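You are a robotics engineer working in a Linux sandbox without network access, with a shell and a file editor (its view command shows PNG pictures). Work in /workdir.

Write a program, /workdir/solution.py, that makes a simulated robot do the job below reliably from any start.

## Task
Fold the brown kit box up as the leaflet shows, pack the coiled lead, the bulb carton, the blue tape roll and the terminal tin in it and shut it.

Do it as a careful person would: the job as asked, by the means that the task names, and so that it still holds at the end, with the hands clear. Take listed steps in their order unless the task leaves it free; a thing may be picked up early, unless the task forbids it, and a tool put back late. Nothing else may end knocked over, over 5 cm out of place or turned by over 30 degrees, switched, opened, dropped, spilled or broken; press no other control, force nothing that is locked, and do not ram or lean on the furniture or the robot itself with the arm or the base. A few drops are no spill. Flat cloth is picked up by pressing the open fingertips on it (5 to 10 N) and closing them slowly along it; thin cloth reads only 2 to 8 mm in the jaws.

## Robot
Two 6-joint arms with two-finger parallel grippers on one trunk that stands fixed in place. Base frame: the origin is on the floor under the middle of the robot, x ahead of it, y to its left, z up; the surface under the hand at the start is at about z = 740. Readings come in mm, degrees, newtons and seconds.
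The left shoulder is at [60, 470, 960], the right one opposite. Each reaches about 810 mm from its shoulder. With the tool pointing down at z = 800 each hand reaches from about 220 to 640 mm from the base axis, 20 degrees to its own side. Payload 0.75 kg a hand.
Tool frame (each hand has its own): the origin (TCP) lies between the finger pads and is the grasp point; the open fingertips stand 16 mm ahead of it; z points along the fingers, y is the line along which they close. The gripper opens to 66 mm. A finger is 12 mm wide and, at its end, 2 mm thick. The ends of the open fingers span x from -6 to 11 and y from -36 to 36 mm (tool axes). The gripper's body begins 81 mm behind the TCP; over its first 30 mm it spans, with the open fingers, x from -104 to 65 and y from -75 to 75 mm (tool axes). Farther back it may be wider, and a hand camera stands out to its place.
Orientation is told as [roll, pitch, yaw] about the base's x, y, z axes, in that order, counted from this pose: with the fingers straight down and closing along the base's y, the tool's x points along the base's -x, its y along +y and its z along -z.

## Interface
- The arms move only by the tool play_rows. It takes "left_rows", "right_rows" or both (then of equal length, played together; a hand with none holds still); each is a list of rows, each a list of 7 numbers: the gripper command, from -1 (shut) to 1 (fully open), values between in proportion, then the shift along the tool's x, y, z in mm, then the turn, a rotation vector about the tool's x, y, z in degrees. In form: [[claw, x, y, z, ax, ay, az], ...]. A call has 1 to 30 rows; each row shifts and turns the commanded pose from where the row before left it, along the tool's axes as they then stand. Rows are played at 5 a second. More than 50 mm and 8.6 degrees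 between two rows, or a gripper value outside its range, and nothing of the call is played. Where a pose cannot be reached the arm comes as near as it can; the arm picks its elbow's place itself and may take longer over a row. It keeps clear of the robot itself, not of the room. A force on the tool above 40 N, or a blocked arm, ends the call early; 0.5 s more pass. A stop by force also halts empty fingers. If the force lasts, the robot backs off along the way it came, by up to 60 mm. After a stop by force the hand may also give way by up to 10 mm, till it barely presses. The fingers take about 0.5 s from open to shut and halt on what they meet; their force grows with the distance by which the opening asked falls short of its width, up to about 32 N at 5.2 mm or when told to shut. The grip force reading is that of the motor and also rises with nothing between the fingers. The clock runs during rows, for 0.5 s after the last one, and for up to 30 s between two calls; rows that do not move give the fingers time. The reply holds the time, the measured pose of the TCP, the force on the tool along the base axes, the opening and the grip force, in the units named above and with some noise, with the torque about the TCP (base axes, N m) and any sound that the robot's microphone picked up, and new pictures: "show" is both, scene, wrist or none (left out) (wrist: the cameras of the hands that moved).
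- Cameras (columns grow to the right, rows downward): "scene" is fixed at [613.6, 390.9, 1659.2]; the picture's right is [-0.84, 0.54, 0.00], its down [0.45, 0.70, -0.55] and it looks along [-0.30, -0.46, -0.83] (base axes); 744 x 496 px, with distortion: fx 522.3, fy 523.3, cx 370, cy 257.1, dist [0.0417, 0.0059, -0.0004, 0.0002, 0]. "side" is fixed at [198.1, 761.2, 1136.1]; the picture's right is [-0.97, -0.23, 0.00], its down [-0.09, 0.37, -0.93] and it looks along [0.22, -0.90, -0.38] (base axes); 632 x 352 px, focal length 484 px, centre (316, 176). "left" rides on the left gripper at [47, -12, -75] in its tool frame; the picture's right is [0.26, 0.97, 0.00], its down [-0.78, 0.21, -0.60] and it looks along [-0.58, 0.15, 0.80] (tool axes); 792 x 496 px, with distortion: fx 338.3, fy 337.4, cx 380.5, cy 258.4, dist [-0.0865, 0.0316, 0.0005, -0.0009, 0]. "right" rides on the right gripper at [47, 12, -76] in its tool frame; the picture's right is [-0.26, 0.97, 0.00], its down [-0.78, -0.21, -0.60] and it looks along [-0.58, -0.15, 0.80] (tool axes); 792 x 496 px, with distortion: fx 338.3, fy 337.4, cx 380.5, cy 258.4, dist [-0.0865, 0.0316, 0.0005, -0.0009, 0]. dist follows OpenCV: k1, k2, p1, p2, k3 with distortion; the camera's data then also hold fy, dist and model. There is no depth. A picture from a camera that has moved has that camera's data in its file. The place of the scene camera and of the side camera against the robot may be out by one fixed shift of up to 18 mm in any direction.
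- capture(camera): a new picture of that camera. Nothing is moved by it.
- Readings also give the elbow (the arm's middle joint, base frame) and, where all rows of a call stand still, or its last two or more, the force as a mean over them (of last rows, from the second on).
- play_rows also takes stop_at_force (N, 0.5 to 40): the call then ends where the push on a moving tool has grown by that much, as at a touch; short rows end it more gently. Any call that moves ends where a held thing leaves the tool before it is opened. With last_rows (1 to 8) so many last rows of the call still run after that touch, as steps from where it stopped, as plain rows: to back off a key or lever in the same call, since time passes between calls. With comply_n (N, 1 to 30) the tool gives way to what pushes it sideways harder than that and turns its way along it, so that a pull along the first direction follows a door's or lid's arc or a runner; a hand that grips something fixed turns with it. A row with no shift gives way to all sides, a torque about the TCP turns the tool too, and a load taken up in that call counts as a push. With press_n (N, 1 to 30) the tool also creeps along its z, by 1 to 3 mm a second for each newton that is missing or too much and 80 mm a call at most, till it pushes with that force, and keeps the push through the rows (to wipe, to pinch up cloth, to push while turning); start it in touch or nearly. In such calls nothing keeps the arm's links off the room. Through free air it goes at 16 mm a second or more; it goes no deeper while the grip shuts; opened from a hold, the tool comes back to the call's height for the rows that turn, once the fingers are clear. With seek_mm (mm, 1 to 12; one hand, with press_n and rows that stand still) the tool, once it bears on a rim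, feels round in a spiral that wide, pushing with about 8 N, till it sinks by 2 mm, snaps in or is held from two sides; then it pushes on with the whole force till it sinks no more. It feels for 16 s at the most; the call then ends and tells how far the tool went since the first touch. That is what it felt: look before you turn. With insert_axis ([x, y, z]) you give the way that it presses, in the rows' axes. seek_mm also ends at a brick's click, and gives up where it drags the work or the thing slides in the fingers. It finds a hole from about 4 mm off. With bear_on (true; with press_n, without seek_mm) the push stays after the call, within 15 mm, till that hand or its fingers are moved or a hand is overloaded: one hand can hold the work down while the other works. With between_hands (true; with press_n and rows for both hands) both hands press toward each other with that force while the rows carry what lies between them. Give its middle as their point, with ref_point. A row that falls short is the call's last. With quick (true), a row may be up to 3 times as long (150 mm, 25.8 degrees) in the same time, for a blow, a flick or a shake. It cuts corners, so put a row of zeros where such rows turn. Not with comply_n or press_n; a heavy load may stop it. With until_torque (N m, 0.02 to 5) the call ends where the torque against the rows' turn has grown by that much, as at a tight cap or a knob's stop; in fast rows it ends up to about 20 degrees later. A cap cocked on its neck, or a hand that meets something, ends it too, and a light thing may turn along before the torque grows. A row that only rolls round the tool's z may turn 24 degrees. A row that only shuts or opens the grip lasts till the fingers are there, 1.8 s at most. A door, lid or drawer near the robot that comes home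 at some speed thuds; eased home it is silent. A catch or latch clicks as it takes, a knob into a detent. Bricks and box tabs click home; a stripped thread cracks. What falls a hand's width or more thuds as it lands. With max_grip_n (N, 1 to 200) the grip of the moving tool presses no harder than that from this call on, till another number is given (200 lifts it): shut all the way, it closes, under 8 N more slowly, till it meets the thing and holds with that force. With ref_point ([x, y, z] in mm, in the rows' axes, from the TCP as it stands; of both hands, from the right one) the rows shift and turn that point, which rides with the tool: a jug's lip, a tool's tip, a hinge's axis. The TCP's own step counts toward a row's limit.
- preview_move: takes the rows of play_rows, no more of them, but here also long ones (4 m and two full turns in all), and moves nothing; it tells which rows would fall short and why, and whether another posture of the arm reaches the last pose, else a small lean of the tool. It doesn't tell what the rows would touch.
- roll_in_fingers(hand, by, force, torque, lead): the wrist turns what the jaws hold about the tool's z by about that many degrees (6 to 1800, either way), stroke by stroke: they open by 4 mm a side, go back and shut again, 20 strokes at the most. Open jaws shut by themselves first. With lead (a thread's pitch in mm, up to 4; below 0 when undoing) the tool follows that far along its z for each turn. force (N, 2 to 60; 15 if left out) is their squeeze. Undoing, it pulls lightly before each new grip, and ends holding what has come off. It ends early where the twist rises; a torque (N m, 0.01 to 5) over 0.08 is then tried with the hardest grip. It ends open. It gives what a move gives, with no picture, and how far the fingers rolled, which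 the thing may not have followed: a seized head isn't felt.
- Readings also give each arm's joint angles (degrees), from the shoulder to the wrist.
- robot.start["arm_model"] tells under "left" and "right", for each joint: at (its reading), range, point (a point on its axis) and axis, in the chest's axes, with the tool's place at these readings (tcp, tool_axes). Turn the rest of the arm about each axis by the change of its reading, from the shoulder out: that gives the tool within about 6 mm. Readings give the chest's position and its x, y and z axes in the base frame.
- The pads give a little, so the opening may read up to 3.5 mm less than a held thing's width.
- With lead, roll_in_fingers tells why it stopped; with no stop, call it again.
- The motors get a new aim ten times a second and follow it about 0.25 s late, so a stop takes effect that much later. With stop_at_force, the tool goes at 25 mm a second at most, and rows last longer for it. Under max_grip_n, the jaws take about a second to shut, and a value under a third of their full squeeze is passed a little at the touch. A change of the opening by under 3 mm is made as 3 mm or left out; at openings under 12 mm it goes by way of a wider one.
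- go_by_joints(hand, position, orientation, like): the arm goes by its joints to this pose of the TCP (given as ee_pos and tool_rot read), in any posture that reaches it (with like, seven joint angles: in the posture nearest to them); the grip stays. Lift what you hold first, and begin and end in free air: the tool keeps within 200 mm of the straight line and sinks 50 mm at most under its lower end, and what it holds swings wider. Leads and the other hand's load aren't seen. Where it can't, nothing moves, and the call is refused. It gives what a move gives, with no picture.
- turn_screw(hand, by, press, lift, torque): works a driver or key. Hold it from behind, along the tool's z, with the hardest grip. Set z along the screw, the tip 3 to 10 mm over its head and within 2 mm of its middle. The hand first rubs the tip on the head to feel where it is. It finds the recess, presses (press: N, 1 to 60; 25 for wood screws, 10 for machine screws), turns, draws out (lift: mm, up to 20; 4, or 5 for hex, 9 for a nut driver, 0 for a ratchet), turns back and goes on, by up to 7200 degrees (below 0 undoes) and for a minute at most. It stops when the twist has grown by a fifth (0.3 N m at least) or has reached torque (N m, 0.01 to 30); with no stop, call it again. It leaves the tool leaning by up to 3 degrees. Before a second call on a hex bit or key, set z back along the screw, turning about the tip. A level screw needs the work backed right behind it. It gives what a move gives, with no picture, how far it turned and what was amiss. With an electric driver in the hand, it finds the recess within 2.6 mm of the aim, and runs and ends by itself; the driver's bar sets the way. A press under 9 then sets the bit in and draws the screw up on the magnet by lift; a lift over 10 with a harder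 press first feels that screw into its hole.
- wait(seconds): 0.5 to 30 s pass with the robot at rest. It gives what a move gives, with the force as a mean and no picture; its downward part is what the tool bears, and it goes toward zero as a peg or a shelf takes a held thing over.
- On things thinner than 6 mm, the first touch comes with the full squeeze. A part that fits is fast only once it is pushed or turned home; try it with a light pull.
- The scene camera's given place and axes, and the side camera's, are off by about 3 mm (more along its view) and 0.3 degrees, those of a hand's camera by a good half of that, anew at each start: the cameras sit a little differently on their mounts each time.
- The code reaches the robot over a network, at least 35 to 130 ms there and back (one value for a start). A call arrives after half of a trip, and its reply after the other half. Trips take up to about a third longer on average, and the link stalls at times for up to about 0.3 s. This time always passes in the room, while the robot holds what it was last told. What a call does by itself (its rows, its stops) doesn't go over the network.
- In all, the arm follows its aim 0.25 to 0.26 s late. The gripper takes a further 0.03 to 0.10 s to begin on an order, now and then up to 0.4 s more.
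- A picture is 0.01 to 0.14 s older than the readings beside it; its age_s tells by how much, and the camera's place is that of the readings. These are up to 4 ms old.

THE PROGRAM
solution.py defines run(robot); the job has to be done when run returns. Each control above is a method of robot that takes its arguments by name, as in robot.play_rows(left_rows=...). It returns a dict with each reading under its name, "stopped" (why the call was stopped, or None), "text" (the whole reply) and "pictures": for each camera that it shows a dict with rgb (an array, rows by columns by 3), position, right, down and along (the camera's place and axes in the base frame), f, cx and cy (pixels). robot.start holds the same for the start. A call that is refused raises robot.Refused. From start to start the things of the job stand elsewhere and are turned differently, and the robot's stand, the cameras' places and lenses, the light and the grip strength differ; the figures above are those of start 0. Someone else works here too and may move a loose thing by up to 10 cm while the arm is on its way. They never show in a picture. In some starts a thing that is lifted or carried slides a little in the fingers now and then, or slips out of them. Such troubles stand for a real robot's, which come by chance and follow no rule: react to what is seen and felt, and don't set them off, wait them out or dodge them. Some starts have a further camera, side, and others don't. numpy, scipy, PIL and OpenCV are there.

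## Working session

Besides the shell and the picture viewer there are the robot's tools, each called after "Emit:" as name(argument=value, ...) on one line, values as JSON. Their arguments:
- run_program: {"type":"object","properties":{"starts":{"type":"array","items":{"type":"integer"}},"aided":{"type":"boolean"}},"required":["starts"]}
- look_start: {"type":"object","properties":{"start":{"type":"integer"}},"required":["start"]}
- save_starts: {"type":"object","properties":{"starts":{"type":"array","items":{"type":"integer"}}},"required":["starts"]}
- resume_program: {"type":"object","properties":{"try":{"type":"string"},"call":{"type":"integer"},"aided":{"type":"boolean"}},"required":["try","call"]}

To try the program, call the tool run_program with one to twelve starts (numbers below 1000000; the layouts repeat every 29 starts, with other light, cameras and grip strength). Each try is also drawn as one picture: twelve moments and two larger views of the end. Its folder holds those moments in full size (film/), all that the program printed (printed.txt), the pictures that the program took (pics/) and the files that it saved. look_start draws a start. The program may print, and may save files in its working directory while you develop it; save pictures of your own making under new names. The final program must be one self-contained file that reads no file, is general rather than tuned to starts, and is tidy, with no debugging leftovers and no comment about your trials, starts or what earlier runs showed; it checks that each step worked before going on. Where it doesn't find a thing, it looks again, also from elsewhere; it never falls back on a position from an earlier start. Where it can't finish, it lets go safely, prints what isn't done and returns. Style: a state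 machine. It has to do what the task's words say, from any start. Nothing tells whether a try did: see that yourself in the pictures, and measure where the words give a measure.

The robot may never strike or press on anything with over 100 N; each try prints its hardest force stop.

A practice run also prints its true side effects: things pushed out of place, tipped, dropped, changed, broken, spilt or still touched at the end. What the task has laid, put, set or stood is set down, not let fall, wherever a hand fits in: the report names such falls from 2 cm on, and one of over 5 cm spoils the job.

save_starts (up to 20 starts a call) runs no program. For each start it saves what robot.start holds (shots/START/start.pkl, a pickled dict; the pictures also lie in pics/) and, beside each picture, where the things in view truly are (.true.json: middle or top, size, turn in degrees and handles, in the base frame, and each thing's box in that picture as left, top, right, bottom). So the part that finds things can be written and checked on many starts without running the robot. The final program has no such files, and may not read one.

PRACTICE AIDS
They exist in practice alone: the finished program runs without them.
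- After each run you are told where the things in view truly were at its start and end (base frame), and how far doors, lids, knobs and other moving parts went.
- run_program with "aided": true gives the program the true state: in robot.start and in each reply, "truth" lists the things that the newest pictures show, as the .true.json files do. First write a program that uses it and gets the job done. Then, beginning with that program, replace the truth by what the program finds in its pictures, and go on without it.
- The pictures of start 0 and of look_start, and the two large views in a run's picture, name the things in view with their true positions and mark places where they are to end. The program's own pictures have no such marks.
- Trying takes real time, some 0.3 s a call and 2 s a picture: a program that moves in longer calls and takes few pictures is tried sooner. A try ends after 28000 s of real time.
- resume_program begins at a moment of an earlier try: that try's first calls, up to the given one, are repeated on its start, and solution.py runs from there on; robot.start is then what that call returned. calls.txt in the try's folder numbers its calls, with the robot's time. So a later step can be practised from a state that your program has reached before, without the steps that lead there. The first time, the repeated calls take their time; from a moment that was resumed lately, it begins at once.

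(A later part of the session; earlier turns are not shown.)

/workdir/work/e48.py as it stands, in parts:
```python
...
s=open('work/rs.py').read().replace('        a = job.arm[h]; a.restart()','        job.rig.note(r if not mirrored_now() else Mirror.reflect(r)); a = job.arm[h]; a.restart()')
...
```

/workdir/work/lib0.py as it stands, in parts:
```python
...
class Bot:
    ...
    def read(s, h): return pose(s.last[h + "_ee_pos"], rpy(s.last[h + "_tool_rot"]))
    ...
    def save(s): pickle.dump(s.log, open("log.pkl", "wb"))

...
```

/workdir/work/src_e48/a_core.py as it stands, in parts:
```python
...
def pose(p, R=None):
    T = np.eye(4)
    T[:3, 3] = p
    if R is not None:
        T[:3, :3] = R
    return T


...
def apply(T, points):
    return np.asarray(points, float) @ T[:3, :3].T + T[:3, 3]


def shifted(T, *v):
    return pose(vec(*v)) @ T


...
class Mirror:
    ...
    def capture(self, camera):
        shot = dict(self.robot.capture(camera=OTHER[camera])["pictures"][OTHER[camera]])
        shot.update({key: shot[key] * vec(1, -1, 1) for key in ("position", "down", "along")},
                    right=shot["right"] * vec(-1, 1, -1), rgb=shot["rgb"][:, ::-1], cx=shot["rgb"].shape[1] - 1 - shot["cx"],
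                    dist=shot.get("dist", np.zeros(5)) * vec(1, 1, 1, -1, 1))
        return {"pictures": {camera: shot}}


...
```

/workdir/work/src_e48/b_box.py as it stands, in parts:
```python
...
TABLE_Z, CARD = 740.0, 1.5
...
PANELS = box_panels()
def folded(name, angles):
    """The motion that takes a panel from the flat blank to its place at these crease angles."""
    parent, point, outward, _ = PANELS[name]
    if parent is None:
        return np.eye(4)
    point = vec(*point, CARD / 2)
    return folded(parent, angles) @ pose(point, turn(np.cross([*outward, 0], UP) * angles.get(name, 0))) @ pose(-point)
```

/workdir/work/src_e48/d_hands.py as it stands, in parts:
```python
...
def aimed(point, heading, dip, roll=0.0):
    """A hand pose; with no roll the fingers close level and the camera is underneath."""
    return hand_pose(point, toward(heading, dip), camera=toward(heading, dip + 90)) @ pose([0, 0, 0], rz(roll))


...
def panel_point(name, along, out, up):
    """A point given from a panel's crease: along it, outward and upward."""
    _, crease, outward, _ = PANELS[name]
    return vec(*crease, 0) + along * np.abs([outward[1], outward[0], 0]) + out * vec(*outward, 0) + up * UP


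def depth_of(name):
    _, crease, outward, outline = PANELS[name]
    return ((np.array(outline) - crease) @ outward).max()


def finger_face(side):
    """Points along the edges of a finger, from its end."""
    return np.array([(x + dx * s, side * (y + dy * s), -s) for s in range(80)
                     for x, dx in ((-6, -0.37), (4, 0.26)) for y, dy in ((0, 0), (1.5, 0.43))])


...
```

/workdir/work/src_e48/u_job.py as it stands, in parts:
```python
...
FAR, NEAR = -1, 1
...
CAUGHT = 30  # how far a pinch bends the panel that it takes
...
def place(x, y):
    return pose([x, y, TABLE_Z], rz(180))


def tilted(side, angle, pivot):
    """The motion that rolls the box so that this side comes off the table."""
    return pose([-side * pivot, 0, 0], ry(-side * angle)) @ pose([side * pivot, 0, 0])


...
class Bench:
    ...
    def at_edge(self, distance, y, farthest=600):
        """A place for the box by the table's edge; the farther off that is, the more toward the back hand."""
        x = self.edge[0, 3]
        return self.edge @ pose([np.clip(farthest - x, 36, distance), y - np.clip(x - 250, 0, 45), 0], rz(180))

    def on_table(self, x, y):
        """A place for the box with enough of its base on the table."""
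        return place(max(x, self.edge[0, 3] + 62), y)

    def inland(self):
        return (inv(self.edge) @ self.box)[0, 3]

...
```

```bash
cd /workdir; cat src/a_core.py
```

```text
"""Folds the kit box up from its flat blank, packs the four things in it and shuts it.

The hands' cameras find the blank, calibrate the arms on it and follow the box from then on. The job is a state
machine (STEPS and work, at the end): each step checks its result and is tried again after a new look if that is amiss.
"""
import math
import re
from collections import namedtuple
from contextlib import suppress
from itertools import takewhile

import cv2
import numpy as np
from scipy.ndimage import map_coordinates
from scipy.spatial import KDTree
from scipy.spatial.transform import Rotation

# ---------------------------------------------------------------- geometry (mm, degrees)

inv = np.linalg.inv
norm = np.linalg.norm
UP = np.array([0.0, 0.0, 1.0])


def vec(*v):
    return np.array(v, float)


def unit(v):
    return np.asarray(v, float) / norm(v)


def cosd(a):
    return math.cos(math.radians(a))


def sind(a):
    return math.sin(math.radians(a))


def atand(y, x):
    return math.degrees(math.atan2(y, x))


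def wrap(a):
    return (a + 180.0) % 360.0 - 180.0


def rx(a):
    return np.array([[1, 0, 0], [0, cosd(a), -sind(a)], [0, sind(a), cosd(a)]])


def ry(a):
    return np.array([[cosd(a), 0, sind(a)], [0, 1, 0], [-sind(a), 0, cosd(a)]])


def rz(a):
    return np.array([[cosd(a), -sind(a), 0], [sind(a), cosd(a), 0], [0, 0, 1]])


def turn(v):
    return cv2.Rodrigues(np.radians(np.asarray(v, float)))[0]


def turn_of(R):
    return Rotation.from_matrix(R).as_rotvec(degrees=True)


def pose(p, R=None):
    T = np.eye(4)
    T[:3, 3] = p
    if R is not None:
        T[:3, :3] = R
    return T


def yaw_of(T):
    return atand(T[1, 0], T[0, 0])


def apply(T, points):
    return np.asarray(points, float) @ T[:3, :3].T + T[:3, 3]


def shifted(T, *v):
    return pose(vec(*v)) @ T


def blend(A, B, s):
    return pose(A[:3, 3] + s * (B[:3, 3] - A[:3, 3]), A[:3, :3] @ turn(s * turn_of(A[:3, :3].T @ B[:3, :3])))


def distance_to(points, others):
    """For each point the level distance to the nearest of the others."""
    return KDTree(others[:, :2]).query(points[:, :2])[0]


def robust_fit(residuals, x, spread, scale, rounds=5):
    """Gauss-Newton with Cauchy weights; spread is the prior's deviation of each unknown from 0."""
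    x = np.array(x, float)
    prior = 1.0 / np.asarray(spread, float) ** 2
    for k in range(rounds):
        r = residuals(x)
        J = np.stack([(residuals(x + d) - r) * 1e3 for d in np.eye(len(x)) * 1e-3], 1)
        w = 1.0 / (1.0 + (r / (scale * max(1, 3 - k))) ** 2)
        H = J.T @ (J * w[:, None]) + np.diag(prior)
        x -= np.linalg.solve(H, J.T @ (w * r) + prior * x)
    return x, residuals(x)


# ---------------------------------------------------------------- the arms

HANDS = ("left", "right")
SIGN = {"left": -1.0, "right": 1.0}
OTHER = {"left": "right", "right": "left"}
JOINT_MIN = vec(-175, -104, 2, -175, -105, -175)
JOINT_MAX = vec(175, 70, 178, 175, 126, 175)
UPPER_ARM, FOREARM, WRIST_TO_TCP = vec(60, 0, 300), 300.0, 199.7
TIP = pose([4, 0, 16])  # the middle between the finger ends; all hand poses below are of this point
OPEN = 66.0


def shoulder(hand):
    return vec(60, -470 * SIGN[hand], 960)


def forward(hand, q):
    s = SIGN[hand]
    base = rz(s * q[0])
    fore = base @ ry(q[1] + q[2])
    R = fore @ rz(s * q[3]) @ ry(q[4]) @ rz(s * q[5])
    wrist = shoulder(hand) + base @ ry(q[1]) @ UPPER_ARM + fore[:, 2] * FOREARM
    return pose(wrist + R[:, 2] * WRIST_TO_TCP, R) @ TIP


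def inverse(hand, T):
    """Joint angles for a hand pose, and their margin to the nearest limit."""
    s, upper, lean = SIGN[hand], norm(UPPER_ARM), atand(UPPER_ARM[0], UPPER_ARM[2])
    d = apply(T, -TIP[:3, 3] - UP * WRIST_TO_TCP) - shoulder(hand)
    yaw, reach = atand(d[1], d[0]), norm(d)
    bend = math.degrees(math.acos(np.clip((reach ** 2 - upper ** 2 - FOREARM ** 2) / (2 * upper * FOREARM), -1, 1)))
    lift = atand(norm(d[:2]), d[2]) - atand(FOREARM * sind(bend), upper + FOREARM * cosd(bend)) - lean
    M = (rz(yaw) @ ry(lift + bend + lean)).T @ T[:3, :3]
    q = vec(s * yaw, lift, bend + lean, s * atand(M[1, 2], M[0, 2]),
            atand(norm(M[:2, 2]), M[2, 2]), s * atand(M[2, 1], -M[2, 0]))
    return q, min((q - JOINT_MIN).min(), (JOINT_MAX - q).min(), (upper + FOREARM - reach) / 2, q[4] - 3)


def read_pose(reply, hand):
    R = Rotation.from_euler("xyz", reply[hand + "_tool_rot"], degrees=True).as_matrix() @ np.diag([-1.0, 1.0, -1.0])
    return pose(reply[hand + "_ee_pos"], R) @ TIP


class Trouble(Exception):
    """A step didn't go as planned."""


class Slip(Trouble):
    """Something has left the fingers."""


class Arm:
    """One arm: its calibration, its aim, and the command that makes up for the joints' friction."""

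    STIFFNESS = vec(1.3, 5.5, 4.0, 0.4, 0.9, 0.3)  # N m a degree

    def __init__(self, hand, reply):
        self.hand = hand
        self.base, self.offset, self.mount = np.eye(4), np.zeros(6), np.eye(4)  # errors of the stand, joints and camera
        self.white = np.zeros(3)  # the table's colour in its camera
        self.trim = np.zeros(6)  # what settling has added to the command
        self.slack = np.zeros(6)  # which way each joint last moved, from -1 to 1
        self.push = np.zeros(3)  # the force that the hand is to exert at its aim, in N
        self.gap = min(OPEN, reply[hand + "_gripper_width"])
        self.note(reply)
        self.restart()

    def note(self, reply):
        self.reading = read_pose(reply, self.hand)
        self.q = inverse(self.hand, self.reading)[0]
        self.width, self.force = reply[self.hand + "_gripper_width"], norm(reply[self.hand + "_contact_force"])

    def restart(self):
        self.sent, self.q_aim = self.reading, self.q.copy()

    def pose_at(self, q):
        return self.base @ forward(self.hand, q + self.offset)

    def reading_at(self, T):
        return forward(self.hand, inverse(self.hand, inv(self.base) @ T)[0] - self.offset)

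    @property
    def at(self):
        return self.pose_at(self.q)

    @property
    def aim(self):
        return self.pose_at(self.q_aim)

    @property
    def miss(self):
        return self.at[:3, 3] - self.aim[:3, 3]

    def reaches(self, *poses, spare=1.5):
        return all(margin > spare and q[4] > 14 for q, margin in (inverse(self.hand, inv(self.base) @ T) for T in poses))

    def joints_for(self, aims):
        solved = [inverse(self.hand, inv(self.base) @ T) for T in aims]
        way = np.array([self.q_aim] + [q - self.offset for q, _ in solved])
        if min(margin for _, margin in solved) < 0.3 or abs(np.diff(way, axis=0)).max() > 90:
            raise Trouble(f"a hand can't get to {np.round(aims[-1][:3, 3])}")
        return way[1:]

    def friction_and_sag(self, q):
        """In degrees for each joint; at the shoulder both grow with the hand's lever."""
        lever = norm((apply(forward(self.hand, q), [0, 0, -110]) - shoulder(self.hand))[:2]) / 1000
        return vec(0.1, 1.85 * lever, 0.42, 0.2, 0.27, 0.1), vec(0, 1.9 * lever - 0.43, 0.03, 0, 0.1, 0)

    def correct(self):
        """Shifts the command by what each joint is short, taking up its play first."""
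        short = np.clip(self.q_aim - self.q, -1.5, 1.5)
        short[abs(short) < vec(0.04, 0.05, 0.06, 0.12, 0.12, 0.3)] = 0
        friction = self.friction_and_sag(self.q_aim)[0]
        step = short + np.sign(short) * friction * (short * self.slack < 0) * abs(self.slack)
        slack = np.clip(self.slack + step / friction, -1, 1)
        self.trim += step - friction * (slack - self.slack)
        self.slack = slack

    def row(self, q, gap):
        self.slack = np.clip(self.slack + (q - self.q_aim) / 0.15, -1, 1)
        self.trim *= math.exp(-abs(q - self.q_aim).max() / 60)
        friction, sag = self.friction_and_sag(q)
        lead = friction * self.slack - sag + self.trim
        if self.push.any():
            levers = np.array([forward(self.hand, q + d)[:3, 3] for d in np.eye(6) * 0.01]) - forward(self.hand, q)[:3, 3]
            lead += levers @ self.push * 5.73 / self.STIFFNESS
        goal = forward(self.hand, np.clip(q + lead, JOINT_MIN + 0.2, JOINT_MAX - 0.2))
        step = TIP @ inv(self.sent) @ goal @ inv(TIP)
        step = blend(np.eye(4), step, 1 / max(1, norm(step[:3, 3]) / 49, norm(turn_of(step[:3, :3])) / 8.4))
        self.sent, self.q_aim, self.gap = self.sent @ inv(TIP) @ step @ TIP, q, gap
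        return [2 * gap / OPEN - 1, *step[:3, 3].tolist(), *turn_of(step[:3, :3]).tolist()]


class Mirror:
    """The robot as seen in a mirror, left and right exchanged."""

    def __init__(self, robot):
        self.robot = robot

    @staticmethod
    def reflect(reply):
        signs = {"_ee_pos": vec(1, -1, 1), "_tool_rot": vec(-1, 1, -1), "_contact_force": vec(1, -1, 1), "_gripper_width": 1.0}
        return {**reply, **{h + key: reply[OTHER[h] + key] * sign for h in HANDS for key, sign in signs.items()}}

    def play_rows(self, **arguments):
        rows = {OTHER[h] + "_rows": (arguments.pop(h + "_rows") * vec(1, 1, -1, 1, -1, 1, -1)).tolist()
                for h in HANDS if h + "_rows" in arguments}
        return self.reflect(self.robot.play_rows(**rows, **arguments))

    def wait(self, seconds):
        return self.reflect(self.robot.wait(seconds=seconds))

    def capture(self, camera):
        shot = dict(self.robot.capture(camera=OTHER[camera])["pictures"][OTHER[camera]])
        shot.update({key: shot[key] * vec(1, -1, 1) for key in ("position", "down", "along")},
                    right=shot["right"] * vec(-1, 1, -1), rgb=shot["rgb"][:, ::-1], cx=shot["rgb"].shape[1] - 1 - shot["cx"],
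                    dist=shot.get("dist", np.zeros(5)) * vec(1, 1, 1, -1, 1))
        return {"pictures": {camera: shot}}


class Rig:
    """Both arms, moved by true hand poses."""

    def __init__(self, robot):
        self.robot, self.clicks = robot, 0
        self.arm = {h: Arm(h, robot.start) for h in HANDS}

    def mirror(self):
        """From here on each arm plays the other one's part."""
        self.robot, flip = Mirror(self.robot), np.diag([1.0, -1.0, 1.0, 1.0])
        for arm in list(self.arm.values()):
            arm.hand, arm.sent, arm.reading = OTHER[arm.hand], flip @ arm.sent @ flip, flip @ arm.reading @ flip
            self.arm[arm.hand] = arm

    def note(self, reply):
        self.clicks += sum(line.count("click") for line in reply["text"].splitlines() if line.startswith("heard"))
        for arm in self.arm.values():
            arm.note(reply)

    def wait(self, seconds):
        self.note(self.robot.wait(seconds=seconds))

    def send(self, rows, **options):
        reply = self.robot.play_rows(**{h + "_rows": r for h, r in rows.items()}, **options)
        self.note(reply)
        if reply["stopped"] or "out of reach" in reply["text"]:
            for h in HANDS if reply["stopped"] else rows:
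                self.arm[h].restart()
            why = reply["stopped"] or "a hand fell short"
            raise (Slip if "left the tool" in why else Trouble)(why)

    def move(self, ways, speed=25.0, spin=6.0, gaps=None):
        """Moves each hand through its poses, in step if they are equally many; speed and spin are per row.
        gaps gives a hand its opening at once or, as a list, at each pose."""
        ways = {h: [self.arm[h].aim] + (w if isinstance(w, list) else [w]) for h, w in ways.items()}
        legs = max(len(w) for w in ways.values()) - 1
        ways = {h: w + w[-1:] * (legs + 1 - len(w)) for h, w in ways.items()}
        counts = [max(1, math.ceil(max(max(norm(w[k + 1][:3, 3] - w[k][:3, 3]) / speed,
                                           norm(turn_of(w[k][:3, :3].T @ w[k + 1][:3, :3])) / spin)
                                       for w in ways.values()) - 1e-6)) for k in range(legs)]
        steps, plans = [(k, (i + 1) / n) for k, n in enumerate(counts) for i in range(n)], {}
        for h, w in ways.items():
            gap = (gaps or {}).get(h, self.arm[h].gap)
            keys = [self.arm[h].gap] + gap if isinstance(gap, list) else [gap] * (legs + 1)
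            plans[h] = list(zip(self.arm[h].joints_for([blend(w[k], w[k + 1], s) for k, s in steps]),
                                [float(keys[k] + s * (keys[k + 1] - keys[k])) for k, s in steps]))
        self.follow(plans)

    def follow(self, plans, slips=3):
        """Plays each hand's joint angles and openings. Card that slides out from between open fingers is no reason to stop."""
        while any(plans.values()):
            try:
                self.send({h: [self.arm[h].row(*step) for step in plan[:30]] for h, plan in plans.items()})
                plans = {h: plan[30:] for h, plan in plans.items()}
            except Slip as slip:
                plans = {h: plan[int(re.search(r"\d+", str(slip))[0]) - 1:] for h, plan in plans.items()}
                if not slips or any(plan[0][1] == 0 for plan in plans.values()):
                    raise
                idle = {h: [(arm.q_aim, arm.gap)] * max(map(len, plans.values())) for h, arm in self.arm.items()}
                plans, slips = {**idle, **plans}, slips - 1

    def bear(self, hand, force):
        """Has the hand press down with this force where it stands, building it up or easing it gently."""
        arm, rows = self.arm[hand], []
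        for arm.push in np.linspace(arm.push, -UP * force, 2 + int(abs(force + arm.push[2]) / 3))[1:]:
            rows.append(arm.row(arm.q_aim, arm.gap))
        self.send({hand: rows})

    def grip(self, hand, gap, rows=3, **options):
        self.arm[hand].gap = gap
        self.send({hand: [[2 * gap / OPEN - 1] + [0.0] * 6] * rows}, **options)
        return self.arm[hand].width

    def settle(self, *hands, within=1.2, tries=6):
        """Corrects the command till the hands stand at their aims or bear on something."""
        for _ in range(tries):
            off = [self.arm[h] for h in hands if norm(self.arm[h].miss) > within and self.arm[h].force < 22]
            if not off:
                break
            for arm in off:
                arm.correct()
            self.send({arm.hand: [arm.row(arm.q_aim, arm.gap)] for arm in off})

    def picture(self, hand):
        return View(self.robot.capture(camera=hand)["pictures"][hand], self.arm[hand])
```

```bash
cd /workdir; awk '$1>=316 && $1<=341' runs/084_start173/calls.txt | tr '\n' ';'; python3 - <<'E'
from PIL import Image
n=['367_right','370_right','385_left','387_right','394_right','405_right']
W,H=528,331
im=Image.new('RGB',(W*3,H*2))
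for i,k in enumerate(n): im.paste(Image.open(f'/workdir/runs/084_start173/pics/{k}.png').resize((W,H)),(i%3*W,i//3*H))
im.save('/workdir/work/a.png')
E
```

```text
316 740.7 s play_rows;317 742.2 s play_rows;318 743.6 s play_rows;319 746.6 s play_rows;320 746.7 s capture;321 750.2 s play_rows;322 752.0 s play_rows;323 752.1 s capture;324 755.2 s play_rows;325 760.0 s play_rows;326 760.8 s play_rows;327 761.6 s play_rows;328 762.4 s play_rows;329 763.1 s play_rows;330 763.9 s play_rows;331 764.7 s play_rows;332 766.5 s play_rows;333 767.8 s play_rows;334 769.8 s play_rows;335 771.4 s play_rows;336 773.4 s play_rows;337 778.0 s play_rows;338 778.1 s capture;339 782.3 s play_rows;340 782.4 s capture;341 790.6 s play_rows;
```

View /workdir/work/a.png

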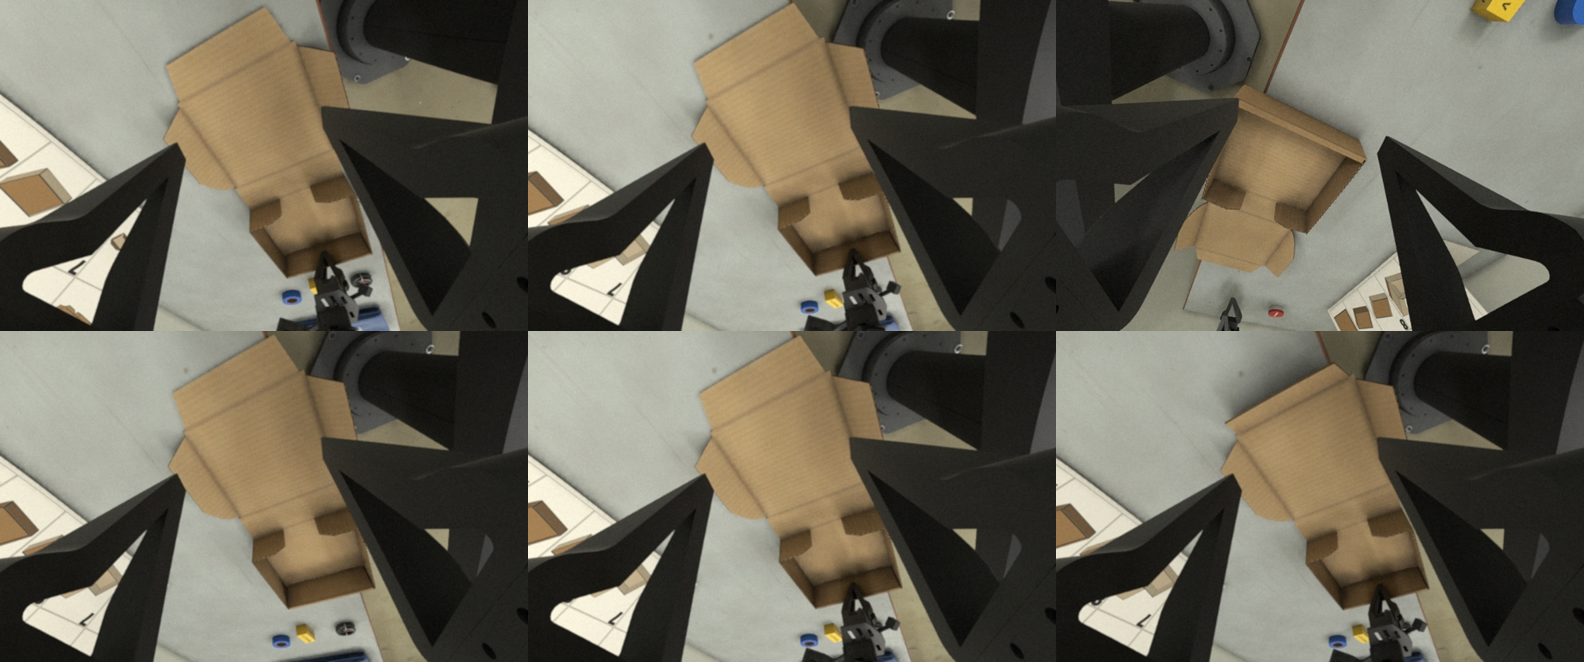

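```bash
cd /workdir; cp solution.py work/final_e48.py; cat > solution.py <<'E'
def run(robot):
    r = robot.start
    print(r["text"][:1500])
    for cam in ("scene", "side", "right", "left"):
        try:
            robot.capture(camera=cam)
        except Exception as e:
            print(cam, e)
E
```

```text
(no output)
```

Emit:
resume_program(try="084_start173", call=331)

```text
start 173: the program ran to its end; ended at 765 s after 4 calls; force stops 0; side effects: kit box front is still touched; kit box inner is still touched; picture: runs/085_start173/film.png
truly, at the start (base frame, mm): brown kit box middle [476.0, -33.0, 741.0], turned 178.0 degrees; coiled lead middle [407.0, 233.0, 750.0], turned 59.0 degrees; brown kit box inside top [476.0, -35.0, 742.0], turned 178.0 degrees; bulb carton middle [517.0, 368.0, 754.0], turned -83.0 degrees; blue tape roll middle [528.0, 222.0, 749.0], turned -41.0 degrees; terminal tin middle [602.0, -460.0, 750.0], turned -84.0 degrees; brown kit box inner wall middle [482.0, 137.0, 741.0], turned to -0.0 degrees (shut 90.0, open 0.0); brown kit box wall top middle [481.0, 108.0, 741.0], turned to -0.0 degrees (shut 90.0, open 0.0); brown kit box right front ear middle [368.0, 83.0, 741.0], turned to -0.0 degrees (shut 90.0, open 0.0); brown kit box front wall middle [480.0, 79.0, 741.0], turned to -0.0 degrees (shut 90.0, open 0.0); brown kit box right back ear middle [359.0, -140.0, 741.0], turned to 0.0 degrees (shut 90.0, open 0.0); brown kit box right side middle [363.0, -29.0, 741.0], turned to -0.0 degrees (shut 90.0, open 0.0); brown kit box right lid wing middle [364.0, -252.0, 741.0], turned to 0.0 degrees (shut 90.0, open 0.0); brown kit box back wall middle [471.0, -145.0, 741.0], turned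 to -0.0 degrees (shut 90.0, open 0.0); brown kit box left front ear middle [592.0, 75.0, 741.0], turned to -0.0 degrees (shut 90.0, open 0.0); brown kit box lid middle [467.0, -252.0, 741.0], turned to 0.0 degrees (shut 90.0, open 0.0)
truly, at the end (base frame, mm): brown kit box middle [401.0, 58.0, 762.0], turned 179.0 degrees; coiled lead middle [410.0, 400.0, 750.0], turned 83.0 degrees; brown kit box inside top [401.0, 57.0, 763.0], turned 179.0 degrees; bulb carton middle [517.0, 368.0, 754.0], turned -83.0 degrees; blue tape roll middle [603.0, 400.0, 749.0], turned -21.0 degrees; terminal tin middle [602.0, -460.0, 750.0], turned -84.0 degrees; brown kit box inner wall middle [394.0, 139.0, 789.0], turned to 97.2 degrees (shut 90.0, open 0.0); brown kit box front wall middle [394.0, 144.0, 788.0], turned to 89.6 degrees (shut 90.0, open 0.0); brown kit box wall top middle [386.0, 141.0, 813.0], turned to 83.3 degrees (shut 90.0, open 0.0); brown kit box lid flap middle [398.0, -264.0, 760.0], turned to 0.4 degrees (shut 90.0, open 0.0); brown kit box left side middle [476.0, 57.0, 814.0], turned to 89.0 degrees (shut 90.0, open 0.0); brown kit box right side middle [310.0, 59.0, 761.0], turned to 88.9 degrees (shut 90.0, open 0.0); brown kit box lid middle [399.0, -161.0, 761.0], turned to 0.1 degrees (shut 90.0, open 0.0); brown kit box left lid wing middle [486.0, -166.0, 804.0], turned to 47.2 degrees (shut 90.0, open 0.0); brown kit box left back ear middle [448.0, -26.0, 805.0], turned to 87.6 degrees (shut 90.0, open 0.0); brown kit box right back ear middle [337.0, -26.0, 770.0], turned to 84.9 degrees (shut 90.0, open 0.0)
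truly, parts that move: brown kit box inner wall turns from 90 (shut) to 0 (open) degrees: -0 at the start, -3.8 to 106.9 on the way, 97.2 at the end; brown kit box wall top turns from 90 (shut) to 0 (open) degrees: -0 at the start, -0.1 to 93.4 on the way, 83.3 at the end; brown kit box right front ear turns from 90 (shut) to 0 (open) degrees: -0 at the start, -25.8 to 136.8 on the way, 89.6 at the end; brown kit box front wall turns from 90 (shut) to 0 (open) degrees: -0 at the start, -0.1 to 90.5 on the way, 89.6 at the end; brown kit box right back ear turns from 90 (shut) to 0 (open) degrees: 0 at the start, -25.8 to 142.7 on the way, 84.9 at the end; brown kit box right side turns from 90 (shut) to 0 (open) degrees: -0 at the start, -11.6 to 146.6 on the way, 88.9 at the end; brown kit box right lid wing turns from 90 (shut) to 0 (open) degrees: 0 at the start, 0 to 70.7 on the way, 47.5 at the end; brown kit box back wall turns from 90 (shut) to 0 (open) degrees: -0 at the start, -0.6 to 4.9 on the way, -0 at the end
time_s: 764.7
left_ee_pos: [391.6, 146.9, 797.9]
left_tool_rot: [-1.6, -15.5, 1.1]
left_contact_force: [4.9, -4.3, -4.1]
left_moment: [0.09, 0.04, 0.04]
left_gripper_width: 6.9
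left_finger_force: 25.3
left_joint angles: [48.8, 29.7, 0.0, 102.4, -17.6, 37.9, 62.6]
left_elbow: [191.9, 319.1, 1191.2]
right_ee_pos: [426.7, -297.9, 772.6]
right_tool_rot: [54.6, -8.9, 18.5]
right_contact_force: [-7.8, 5.7, 23.0]
right_moment: [0.29, 0.21, -0.05]
right_gripper_width: 61.6
right_finger_force: 0.1
right_joint angles: [1.7, 42.0, 0.0, 106.5, 62.1, 65.8, -66.6]
right_elbow: [304.8, -462.9, 1143.1]
right joints allow a turn about the tool's z of: [240.0, -100.0]
chest position: [-0.3, 0.2, 959.9]
chest axes: [[1.0, 0.0, 0.0004], [0.0, 1.0, -0.0003], [-0.0004, 0.0003, 1.0]]
```

```bash
cd /workdir; python3 work/build.py final; md5sum solution.py; cat src/b_box.py; cat src/d_hands.py; cat work/dry.py | head -80
```

```text
3f9bba77a6cde5c410435d8807bac73b  solution.py


# ---------------------------------------------------------------- the box
# Its frame lies under the middle of the base, y toward the lid. Every panel is described as it lies in the flat blank.

TABLE_Z, CARD = 740.0, 1.5


def mirrored(half):
    return half + [(-x, y) for x, y in half[::-1]]


def box_panels():
    """For each panel its parent, a point on its crease, its outward direction and its outline."""
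    panels = {
        "base": (None, None, None, mirrored([(86.25, -85.7), (86.25, 85.5)])),
        "front": ("base", (0, -85.7), (0, -1), mirrored([(87, -85.7), (87, -138.3)])),
        "top": ("front", (0, -138.3), (0, -1), mirrored([(84, -138.3), (83.3, -144)])),
        "inner": ("top", (0, -144), (0, -1), mirrored([(83.3, -144), (80.5, -193.3), (64, -193.3), (62, -195.8),
                                                      (32, -195.8), (30, -193.3)])),
        "back": ("base", (0, 85.5), (0, 1), mirrored([(86, 85.5), (86, 138.1)])),
        "lid": ("back", (0, 138.1), (0, 1), mirrored([(82.3, 138.1), (82.3, 300.8)])),
        "flap": ("lid", (0, 300.8), (0, 1), mirrored([(77.2, 300.8), (65.5, 344.5)]))}
    wing = [(82.3, 144), (92, 146.5), (101, 153), (114.9, 171), (126.4, 193.3), (126.4, 277.3), (82.3, 294.6)]
    ear = [(88.5, 82.6), (136.3, 82.6), (136.3, 122), (126.5, 141.6), (88.5, 141.6)]
    for s in (1, -1):
        panels["side", s] = ("base", (s * 86.25, 0), (s, 0),
                             [(s * 86.25, -82.6), (s * 137.8, -82.6), (s * 137.8, 82.6), (s * 86.25, 82.6)])
        panels["wing", s] = ("lid", (s * 82.3, 0), (s, 0), [(s * x, y) for x, y in wing])
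        for t in (1, -1):
            panels["ear", s, t] = (("side", s), (0, t * 82.6), (0, t), [(s * x, t * y) for x, y in ear])
    return panels


PANELS = box_panels()


def folded(name, angles):
    """The motion that takes a panel from the flat blank to its place at these crease angles."""
    parent, point, outward, _ = PANELS[name]
    if parent is None:
        return np.eye(4)
    point = vec(*point, CARD / 2)
    return folded(parent, angles) @ pose(point, turn(np.cross([*outward, 0], UP) * angles.get(name, 0))) @ pose(-point)


# ---------------------------------------------------------------- hand poses

def hand_pose(point, along, closing=None, camera=None):
    """A hand pose from the fingers' direction and either their closing line or the camera's side."""
    z = unit(along)
    y = np.cross(z, camera) if closing is None else np.asarray(closing, float)
    y = unit(y - z * (y @ z))
    return pose(point, np.column_stack([np.cross(y, z), y, z]))


def toward(heading, dip):
    return vec(cosd(heading) * cosd(dip), sind(heading) * cosd(dip), -sind(dip))


def aimed(point, heading, dip, roll=0.0):
    """A hand pose; with no roll the fingers close level and the camera is underneath."""
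    return hand_pose(point, toward(heading, dip), camera=toward(heading, dip + 90)) @ pose([0, 0, 0], rz(roll))


def outer_finger(name, T):
    """Which finger (its sign along the hand's y) is outside or under a panel; T is in the box's frame."""
    return math.copysign(1, T[:3, 1] @ vec(*PANELS[name][2], -1))


def by_outer_finger(name, point, R):
    """The pose of the open hand whose outer finger ends at this point."""
    return pose(point, R) @ pose([0, -outer_finger(name, R) * OPEN / 2, 0])


def ear_grasp(name, side, ear):
    """The hand pose that pinches an ear from above, at these angles of its side and of itself."""
    _, s, t = name
    flat = hand_pose([s * 114, t * 122, CARD / 2], [-s, 0.1 * t, 0], camera=[0, t, 0])
    return folded(name, {("side", s): side, name: ear}) @ flat


def panel_point(name, along, out, up):
    """A point given from a panel's crease: along it, outward and upward."""
    _, crease, outward, _ = PANELS[name]
    return vec(*crease, 0) + along * np.abs([outward[1], outward[0], 0]) + out * vec(*outward, 0) + up * UP


def depth_of(name):
    _, crease, outward, outline = PANELS[name]
    return ((np.array(outline) - crease) @ outward).max()


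def finger_face(side):
    """Points along the edges of a finger, from its end."""
    return np.array([(x + dx * s, side * (y + dy * s), -s) for s in range(80)
                     for x, dx in ((-6, -0.37), (4, 0.26)) for y, dy in ((0, 0), (1.5, 0.43))])


def behind(name, angle, radius, along, R):
    """The hand pose at which the outer finger bears on a panel's outer face or on its edge."""
    outward = vec(*PANELS[name][2], 0)
    u, n = outward * cosd(angle) + UP * sind(angle), UP * cosd(angle) - outward * sind(angle)
    finger = finger_face(outer_finger(name, R)) @ R.T
    clear = (finger @ n)[radius + finger @ u <= depth_of(name)].max() + CARD / 2
    return by_outer_finger(name, panel_point(name, along, 0, CARD / 2) + radius * u - clear * n, R)


def swing(hand, A, B):
    """A straight way from A to B on which the hand turns as its joints would take it."""
    a, b = inverse(hand, A)[0], inverse(hand, B)[0]
    steps = np.linspace(0, 1, 2 + int(abs(b - a).max() / 12))[1:]
    return [pose(blend(A, B, s)[:3, 3], forward(hand, a + s * (b - a))[:3, :3]) for s in steps]


def raised(T, height):
    """T, but at least this high above the table."""
    return shifted(T, 0, 0, max(0.0, TABLE_Z + height - T[2, 3]))


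def pressed_angle(name, T):
    """The angle to which the open hand at T (in the box's frame) has pressed a panel with its outer finger."""
    side = outer_finger(name, T)
    points = apply(T, finger_face(side) + [0, side * OPEN / 2, 0]) - panel_point(name, 0, 0, CARD / 2)
    out, up = points @ vec(*PANELS[name][2], 0), points[:, 2]
    radius = np.hypot(out, up)
    angles = np.degrees(np.arctan2(up, out) + CARD / 2 / radius)
    return angles[radius <= max(depth_of(name), radius.min())].max()


def within_reach(hand, T):
    """T, drawn toward the shoulder till the arm gets there and the hand stays clear of the table's far end."""
    back = unit((shoulder(hand) - T[:3, 3]) * [1, 1, 0])
    while (inverse(hand, T)[1] < 5 or apply(T, [-125, 0, -130])[0] > 650) and norm((T[:3, 3] - shoulder(hand))[:2]) > 250:
        T = shifted(T, *(5 * back))
    return T


def heading_from(hand, point):
    return atand(*(point - shoulder(hand))[1::-1])


def pointing(hand, point):
    """The hand pose that puts the fingertips on a point, leaning as far as the reach needs."""
    return aimed(point, heading_from(hand, point), np.interp(norm((point - shoulder(hand))[:2]), [300, 550, 700], [90, 80, 48]))


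def survey_poses(hand, target):
    """Five quite different hand poses from which the camera sees a point."""
    s = SIGN[hand]
    for out, side, roll, distance in ((10, 25, 70, 270), (35, 15, -20, 230), (5, 0, -50, 300), (-5, -25, -110, 250),
                                      (25, -25, 20, 240)):
        R = rz(heading_from(hand, target)) @ ry(-out) @ rx(s * side) @ rz(s * roll) @ np.diag([-1.0, 1.0, -1.0])
        yield within_reach(hand, pose(target - R @ (unit([-0.35, 0, 0.93]) * distance + CAMERA_PLACE[hand]), R))


HAND_CORNERS = np.array([(-108, 0, -108), (61, 0, -87), (0, 75, -88), (0, -75, -88)])


def in_the_way(T, gap, points):
    """Whether any of these points lies in or between the fingers of a hand at T."""
    x, y, z = apply(inv(T), points).T
    return ((z < 2) & (abs(y) < gap / 2 + 4 - 0.43 * z) & (x > 0.37 * z - 9) & (x < 7 - 0.26 * z)).any()


def item_grasps(arm, item, kind):
    """Poses at which an arm can take a thing, the best first, each with the thing's width and a cost."""
    if kind.length == kind.width:
        sides = [(heading_from(arm.hand, item[:3, 3]) + a, kind.width, abs(wrap(a)) / 60) for a in range(0, 360, 15)]
    else:  # the pads turn a block square as they close
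        sides = [(yaw_of(item) + a, kind.length, 30) for a in (90, 270)]
        sides += [(yaw_of(item) + a + twist, kind.width, 2 * abs(twist)) for a in (0, 180) for twist in (0, 20, -20, 35, -35)]
    options = sorted((extra + abs(tilt) + 2 * abs(lean), heading, width, tilt, lean) for heading, width, extra in sides
                     for tilt in range(-50, 51, 5) for lean in (0, 8, -8, 16, -16) if width < 50 or not lean)
    for cost, heading, width, tilt, lean in options:
        R = aimed([0, 0, 0], heading, 90 - tilt)[:3, :3] @ rx(lean)
        T = pose(item[:3, 3] + UP * (7 + 28 * abs(sind(lean))) + R[:, 2] * [4, 4, 0], R)
        if (arm.reaches(T, shifted(T, 0, 0, 70), raised(T @ pose([0, 0, -50]), 95))
                and apply(T, HAND_CORNERS)[:, 2].min() > TABLE_Z + 24):
            yield T, width, cost
"""dry.py STARTS...: runs the job's plan against an ideal robot with true positions; reports reach failures and clearances"""
import sys,os,pickle,glob,json
os.makedirs('/tmp/dry',exist_ok=True); os.chdir('/tmp/dry')
src=''.join(open(f).read() for f in sorted(glob.glob('/workdir/src/[a-y]_*.py')))+'\nSTATE=""\nCALL0=0\n'+open('/workdir/work/dev.py').read()+open('/workdir/work/geom.py').read()
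src+='''
DRY=True
class Fake:
    class Refused(Exception): pass
    def __init__(s,start): s.start=start; s.r=dict(start,text="heard: click"); s.r.pop("truth"); s.T={h:read_pose(start,h)@inv(TIP) for h in HANDS}; s.gap={h:66 for h in HANDS}; s.t=0
    def reply(s):
        for h in HANDS:
            s.r[h+'_ee_pos']=s.T[h][:3,3].tolist(); s.r[h+'_tool_rot']=Rotation.from_matrix(s.T[h][:3,:3]@np.diag([-1.,1,-1])).as_euler('xyz',degrees=True).tolist(); s.r[h+'_gripper_width']=s.gap[h]
        s.r['stopped']=None; s.r["time_s"]=s.t; s.r["text"]="heard: click" if "latch" in callers() else ""; return dict(s.r)
    def play_rows(s,**kw):
        n=max(len(kw.get(h+'_rows',[])) for h in HANDS); s.t+=0.2*n+0.7; worst={}
        for i in range(n):
            for h in HANDS:
                if h+'_rows' in kw:
                    r=kw[h+'_rows'][i]; assert norm(r[1:4])<50 and norm(r[4:])<8.6,r
                    s.T[h]=s.T[h]@pose(r[1:4],turn(r[4:])); s.gap[h]=(r[0]+1)*33
            for h in HANDS:
                if h+'_rows' in kw and FOOT is not None and JOB.edge is not None and not {"carry_item"}&set(callers()):
                    P=apply(s.T[h]@TIP,np.vstack([p for p,_ in hand_model(h,s.gap[h]).values()])); P=P[P[:,2]<TABLE_Z+36]
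                    FOOT.append((callers()[0],P[::5]))
            for h,o in (HANDS,HANDS[::-1]):
                if h+'_rows' in kw and (i%3==1 or i==n-1) and CLEAR:
                    near=norm((s.T[h]-s.T[o])[:3,3])<330
                    for w,k,d in clear(h,s.T[h]@TIP,s.gap[h],other=(o,s.T[o]@TIP,s.gap[o]) if near else None,edge=EDGE,limit=4):
                        if not (w=='table' and k[0]=='f'): worst[h[0]+'.'+k+'~'+w]=min(d,worst.get(h[0]+'.'+k+'~'+w,99))
        if worst: log('   DRY','.'.join(callers()),{k:float(v) for k,v in worst.items()})
        return s.reply()
    def wait(s,seconds): s.t+=seconds; return s.reply()
Rig.picture=lambda rig,h: None
lock_on=lambda v,b: ([np.zeros(0)],b)
Arm.friction_and_sag=lambda s,q:(np.full(6,1e-3),np.zeros(6))
Arm.STIFFNESS=np.full(6,1e3)
def check(c,complaint):
    if not c and "reached" in complaint: raise Trouble(complaint)
def find_blank(job):
    job.box=true_pose("brown kit box")
    list(job.views_from([(h, aimed([380, -290 * SIGN[h], TABLE_Z + 350], 80 * SIGN[h], 90)) for h in HANDS])); job.views=[]
    if job.box[0,0]>0: job.rig.mirror(); return "find the flat box"
def calibrate_arms(job):
    for hand in HANDS:
        job.park(OTHER[hand]); list(job.views_from((hand, T) for T in survey_poses(hand, apply(job.box, [0, 40, 0]))))
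find_table_edge=lambda v: pose([EDGE,0,740])
def best_sighting(views,kind,near=None):
    return near if near is not None else true_pose([n for n in ITEMS if ITEMS[n] is kind][0])
def bare_spots(v):
    P=grid(np.arange(200,700,10),np.arange(-560,521,10),740).reshape(-1,3)*[1,-1 if mirrored_now() else 1,1]
    return P[distance_to(P,np.array([true_pose(n)[:3,3] for n in ITEMS]))>85]
STEPS["find the flat box"],STEPS["calibrate the arms"]=find_blank,calibrate_arms
'''
for i in sys.argv[1:]:
    G=dict(FOOT=[] if os.environ.get('FOOT') else None,EDGE=float(os.environ.get('EDGE',245)),CLEAR=int(os.environ.get('CLEAR',1))); exec(compile(src,'solution.py','exec'),G)
    G['STOP']=os.environ.get('STOP')
    st=pickle.load(open(f'/workdir/shots/{i}/start.pkl','rb')); st['truth']=[t for f in glob.glob(f'/workdir/shots/{i}/pics/*.true.json') for t in json.load(open(f))['things']]
    G['run'](G['Fake'](st)); print('start',i)
    for l in open('dev.txt'):
        if 'DRY' in l or 'TROUBLE' in l or 'END' in l or 'item' in l and os.environ.get('ITEM'): print(l.rstrip()[:200])
    if G['FOOT']: pickle.dump(G['FOOT'],open('/tmp/dry/foot.pkl','wb'))
```

```bash
cd /workdir; ls runs/085_start173/pics; python3 - <<'E'
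from PIL import Image
import glob
fs=sorted(glob.glob('/workdir/runs/085_start173/pics/*.png'))[-4:]
print(fs)
im=Image.new('RGB',(1584,992))
for i,f in enumerate(fs): im.paste(Image.open(f),(i%2*792,i//2*496))
im.save('/workdir/work/a.png')
E
```

```text
380_scene.json
380_scene.png
381_side.json
381_side.png
382_right.json
382_right.png
383_left.json
383_left.png
['/workdir/runs/085_start173/pics/380_scene.png', '/workdir/runs/085_start173/pics/381_side.png', '/workdir/runs/085_start173/pics/382_right.png', '/workdir/runs/085_start173/pics/383_left.png']
```

View /workdir/work/a.png

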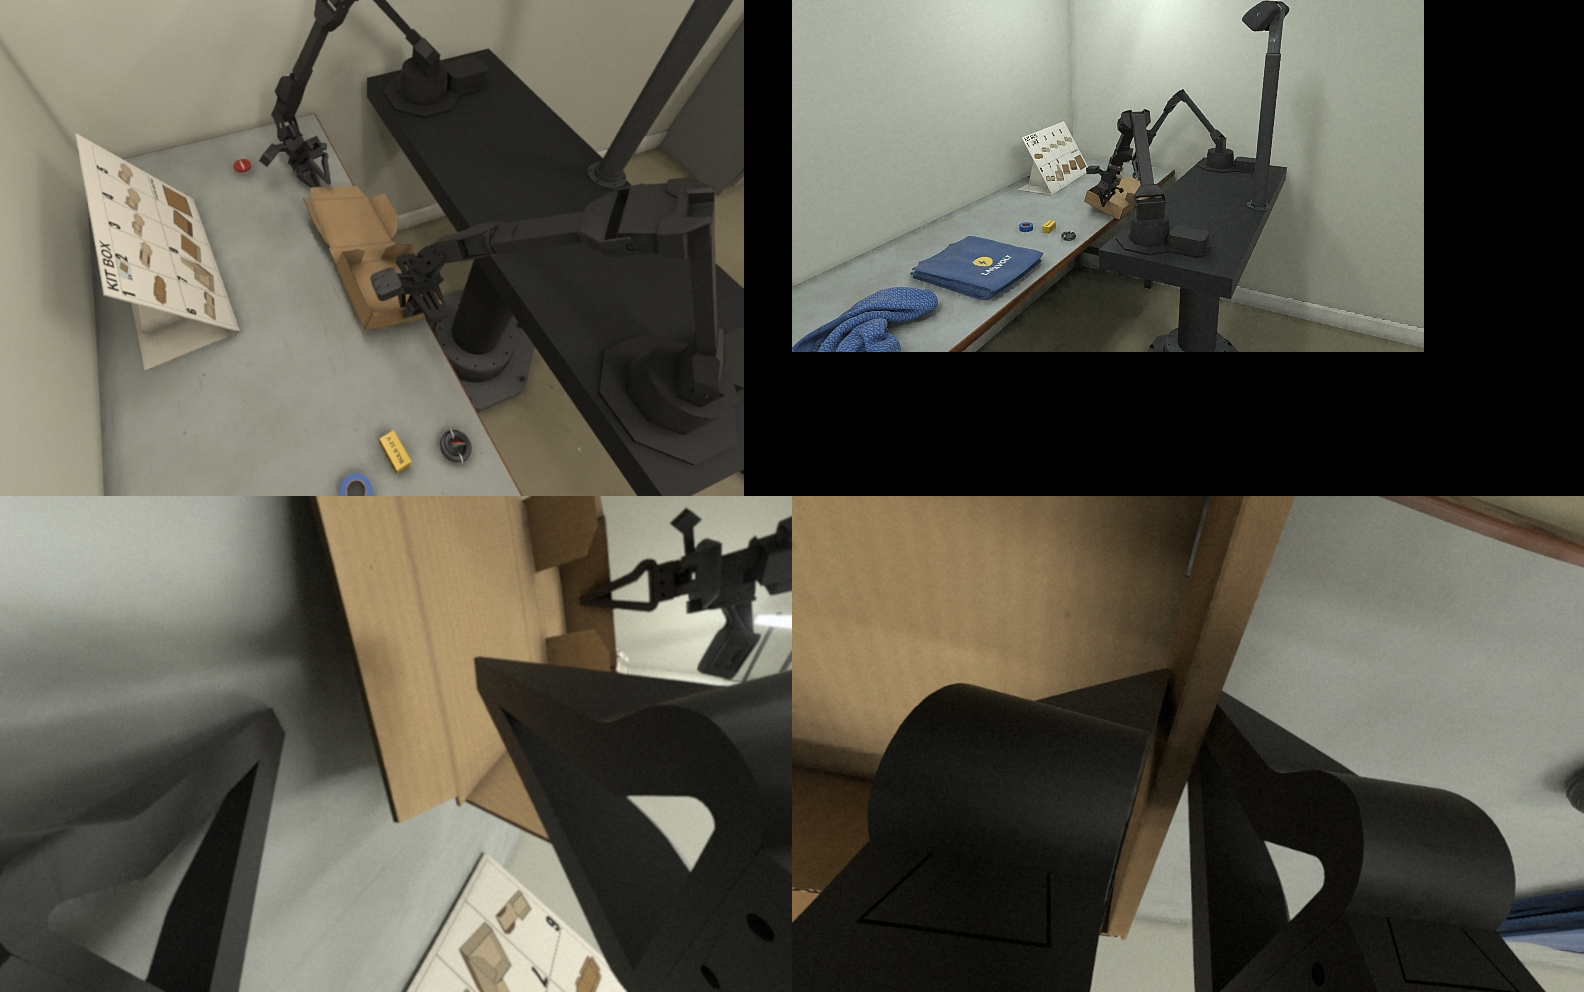

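```bash
cd /workdir; cat > work/low.py <<'E'
import sys
exec(open('/workdir/solution.py').read())
class J(Bench):
    def __init__(s,e): s.edge=pose([e,0,740])
for e in (215,245,290,305,320,335,350,365):
    j=J(e); out=[]
    for name,st,along,heading in ((("side",FAR),j.at_edge(86,-20,378),30,-52),(("side",NEAR),place(460,15),30,-175),(("wing",FAR),j.at_edge(90,80,385),225,-45),(("wing",NEAR),place(460,120),225,-175),("flap",j.on_table(380,60),-20,-70),("flap",j.on_table(380,60),-20,-70)):
        j.box=st; side=FAR if name=="flap" else name[1]
        pivot=86 if side==NEAR else min(86,j.inland())
        tilt=17+ (4*(86-pivot)/24 if len(out)==5 else 0)
        grasp=aimed(panel_point(name,along,depth_of(name)-27,CARD/2),heading,0,-90*side)
        box=st@tilted(side,tilt,pivot)
        T=box@folded(name,{name:CAUGHT})@grasp
        ins=shifted(T,0,0,-8); pre=shifted(ins,*(box[:3,:2]@PANELS[name][2]*30))
        lo=[]
        for P in (pre,ins):
            pts=np.vstack([apply(P,finger_face(s)+[0,s*33,0]) for s in (1,-1)])
            pts=pts[pts[:,0]>e]
            lo.append(pts[:,2].min()-740 if len(pts) else 99)
        out.append(f"{pivot:3.0f}:{lo[0]:5.1f}/{lo[1]:5.1f}")
    print(e,' | '.join(out))
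E
python3 work/low.py; grep -rh "edge" runs/08[01]*/dev.txt 2>/dev/null | head -5; ls work | grep -v '^e[0-9]' | tr '\n' ' '
```

```text
215  86: 44.0/ 35.2 |  86: 46.0/ 37.2 |  86: 37.6/ 28.8 |  86: 39.4/ 30.6 |  86:  2.7/  2.7 |  86:  2.7/  2.7
245  86: 44.0/ 35.2 |  86: 46.0/ 37.2 |  86: 37.6/ 28.8 |  86: 39.4/ 30.6 |  86:  2.7/  2.7 |  86:  2.7/  2.7
290  86: 44.0/ 35.2 |  86: 46.0/ 37.2 |  86: 37.6/ 28.8 |  86: 39.4/ 30.6 |  86:  2.7/  2.7 |  86:  2.7/  2.7
305  73: 40.2/ 31.4 |  86: 46.0/ 37.2 |  80: 35.8/ 27.1 |  86: 39.4/ 30.6 |  75: -0.5/ -0.5 |  75:  2.4/  2.4
320  58: 35.8/ 27.0 |  86: 92.1/ 37.2 |  65: 31.5/ 22.7 |  86: 40.4/ 30.6 |  62: -4.3/ -4.3 |  62:  1.3/  1.3
335  43: 31.4/ 22.6 |  86: 92.1/ 37.2 |  50: 27.1/ 18.3 |  86: 85.5/ 30.6 |  62: -4.3/ -4.3 |  62:  1.3/  1.3
350  36: 29.4/ 20.6 |  86: 92.1/ 83.3 |  36: 23.0/ 14.2 |  86: 85.5/ 76.7 |  62: -4.3/ -4.3 |  62:  1.3/  1.3
365  36: 29.4/ 20.6 |  86: 99.0/ 83.3 |  36: 23.0/ 14.2 |  86: 85.5/ 76.7 |  62: -4.3/ -4.3 |  62:  1.3/  1.3
   edge [241.1   0.    0.1] lead [ -6.9 -11.3] carton [-2.3 -2.2] roll [-2.2 -2.6] tin [-2.  -1.8] 1340
[04 @106 182s] lay the blank over the table's edge
   edge [245.8   0.    0.2] lead [ 2.3 -4.6] carton [2.7 0.8] roll [1.9 0.2] tin [ 2.6 -0.4] 1295
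[04 @68 144s] lay the blank over the table's edge
   edge [287.8   0.    0.3] lead [-12.   -4.3] carton [-12.2   7.6] roll [-7.8  1.5] tin [-5.   4.9] 892
a.png build.py cal.pkl cal2.pkl cal3.py d.sh dev.py dry.py ed.py env.py errm.py final_e48.py fine.py flat.py fr2.py fric.py geo.py geom.py hm.py items.py last.sh lay.py lib0.py low.py old old_vision.py ortho.py plat.py refine.py rs.py s.png sheet.py snap.py src_e40 src_e46 src_e47 src_e48 stiff.py sum.sh t.py t.sh t0.py t1.py t2.py t3.py t4.py t5.py t6.py template.png tips.py tr.sh vs.py 
```

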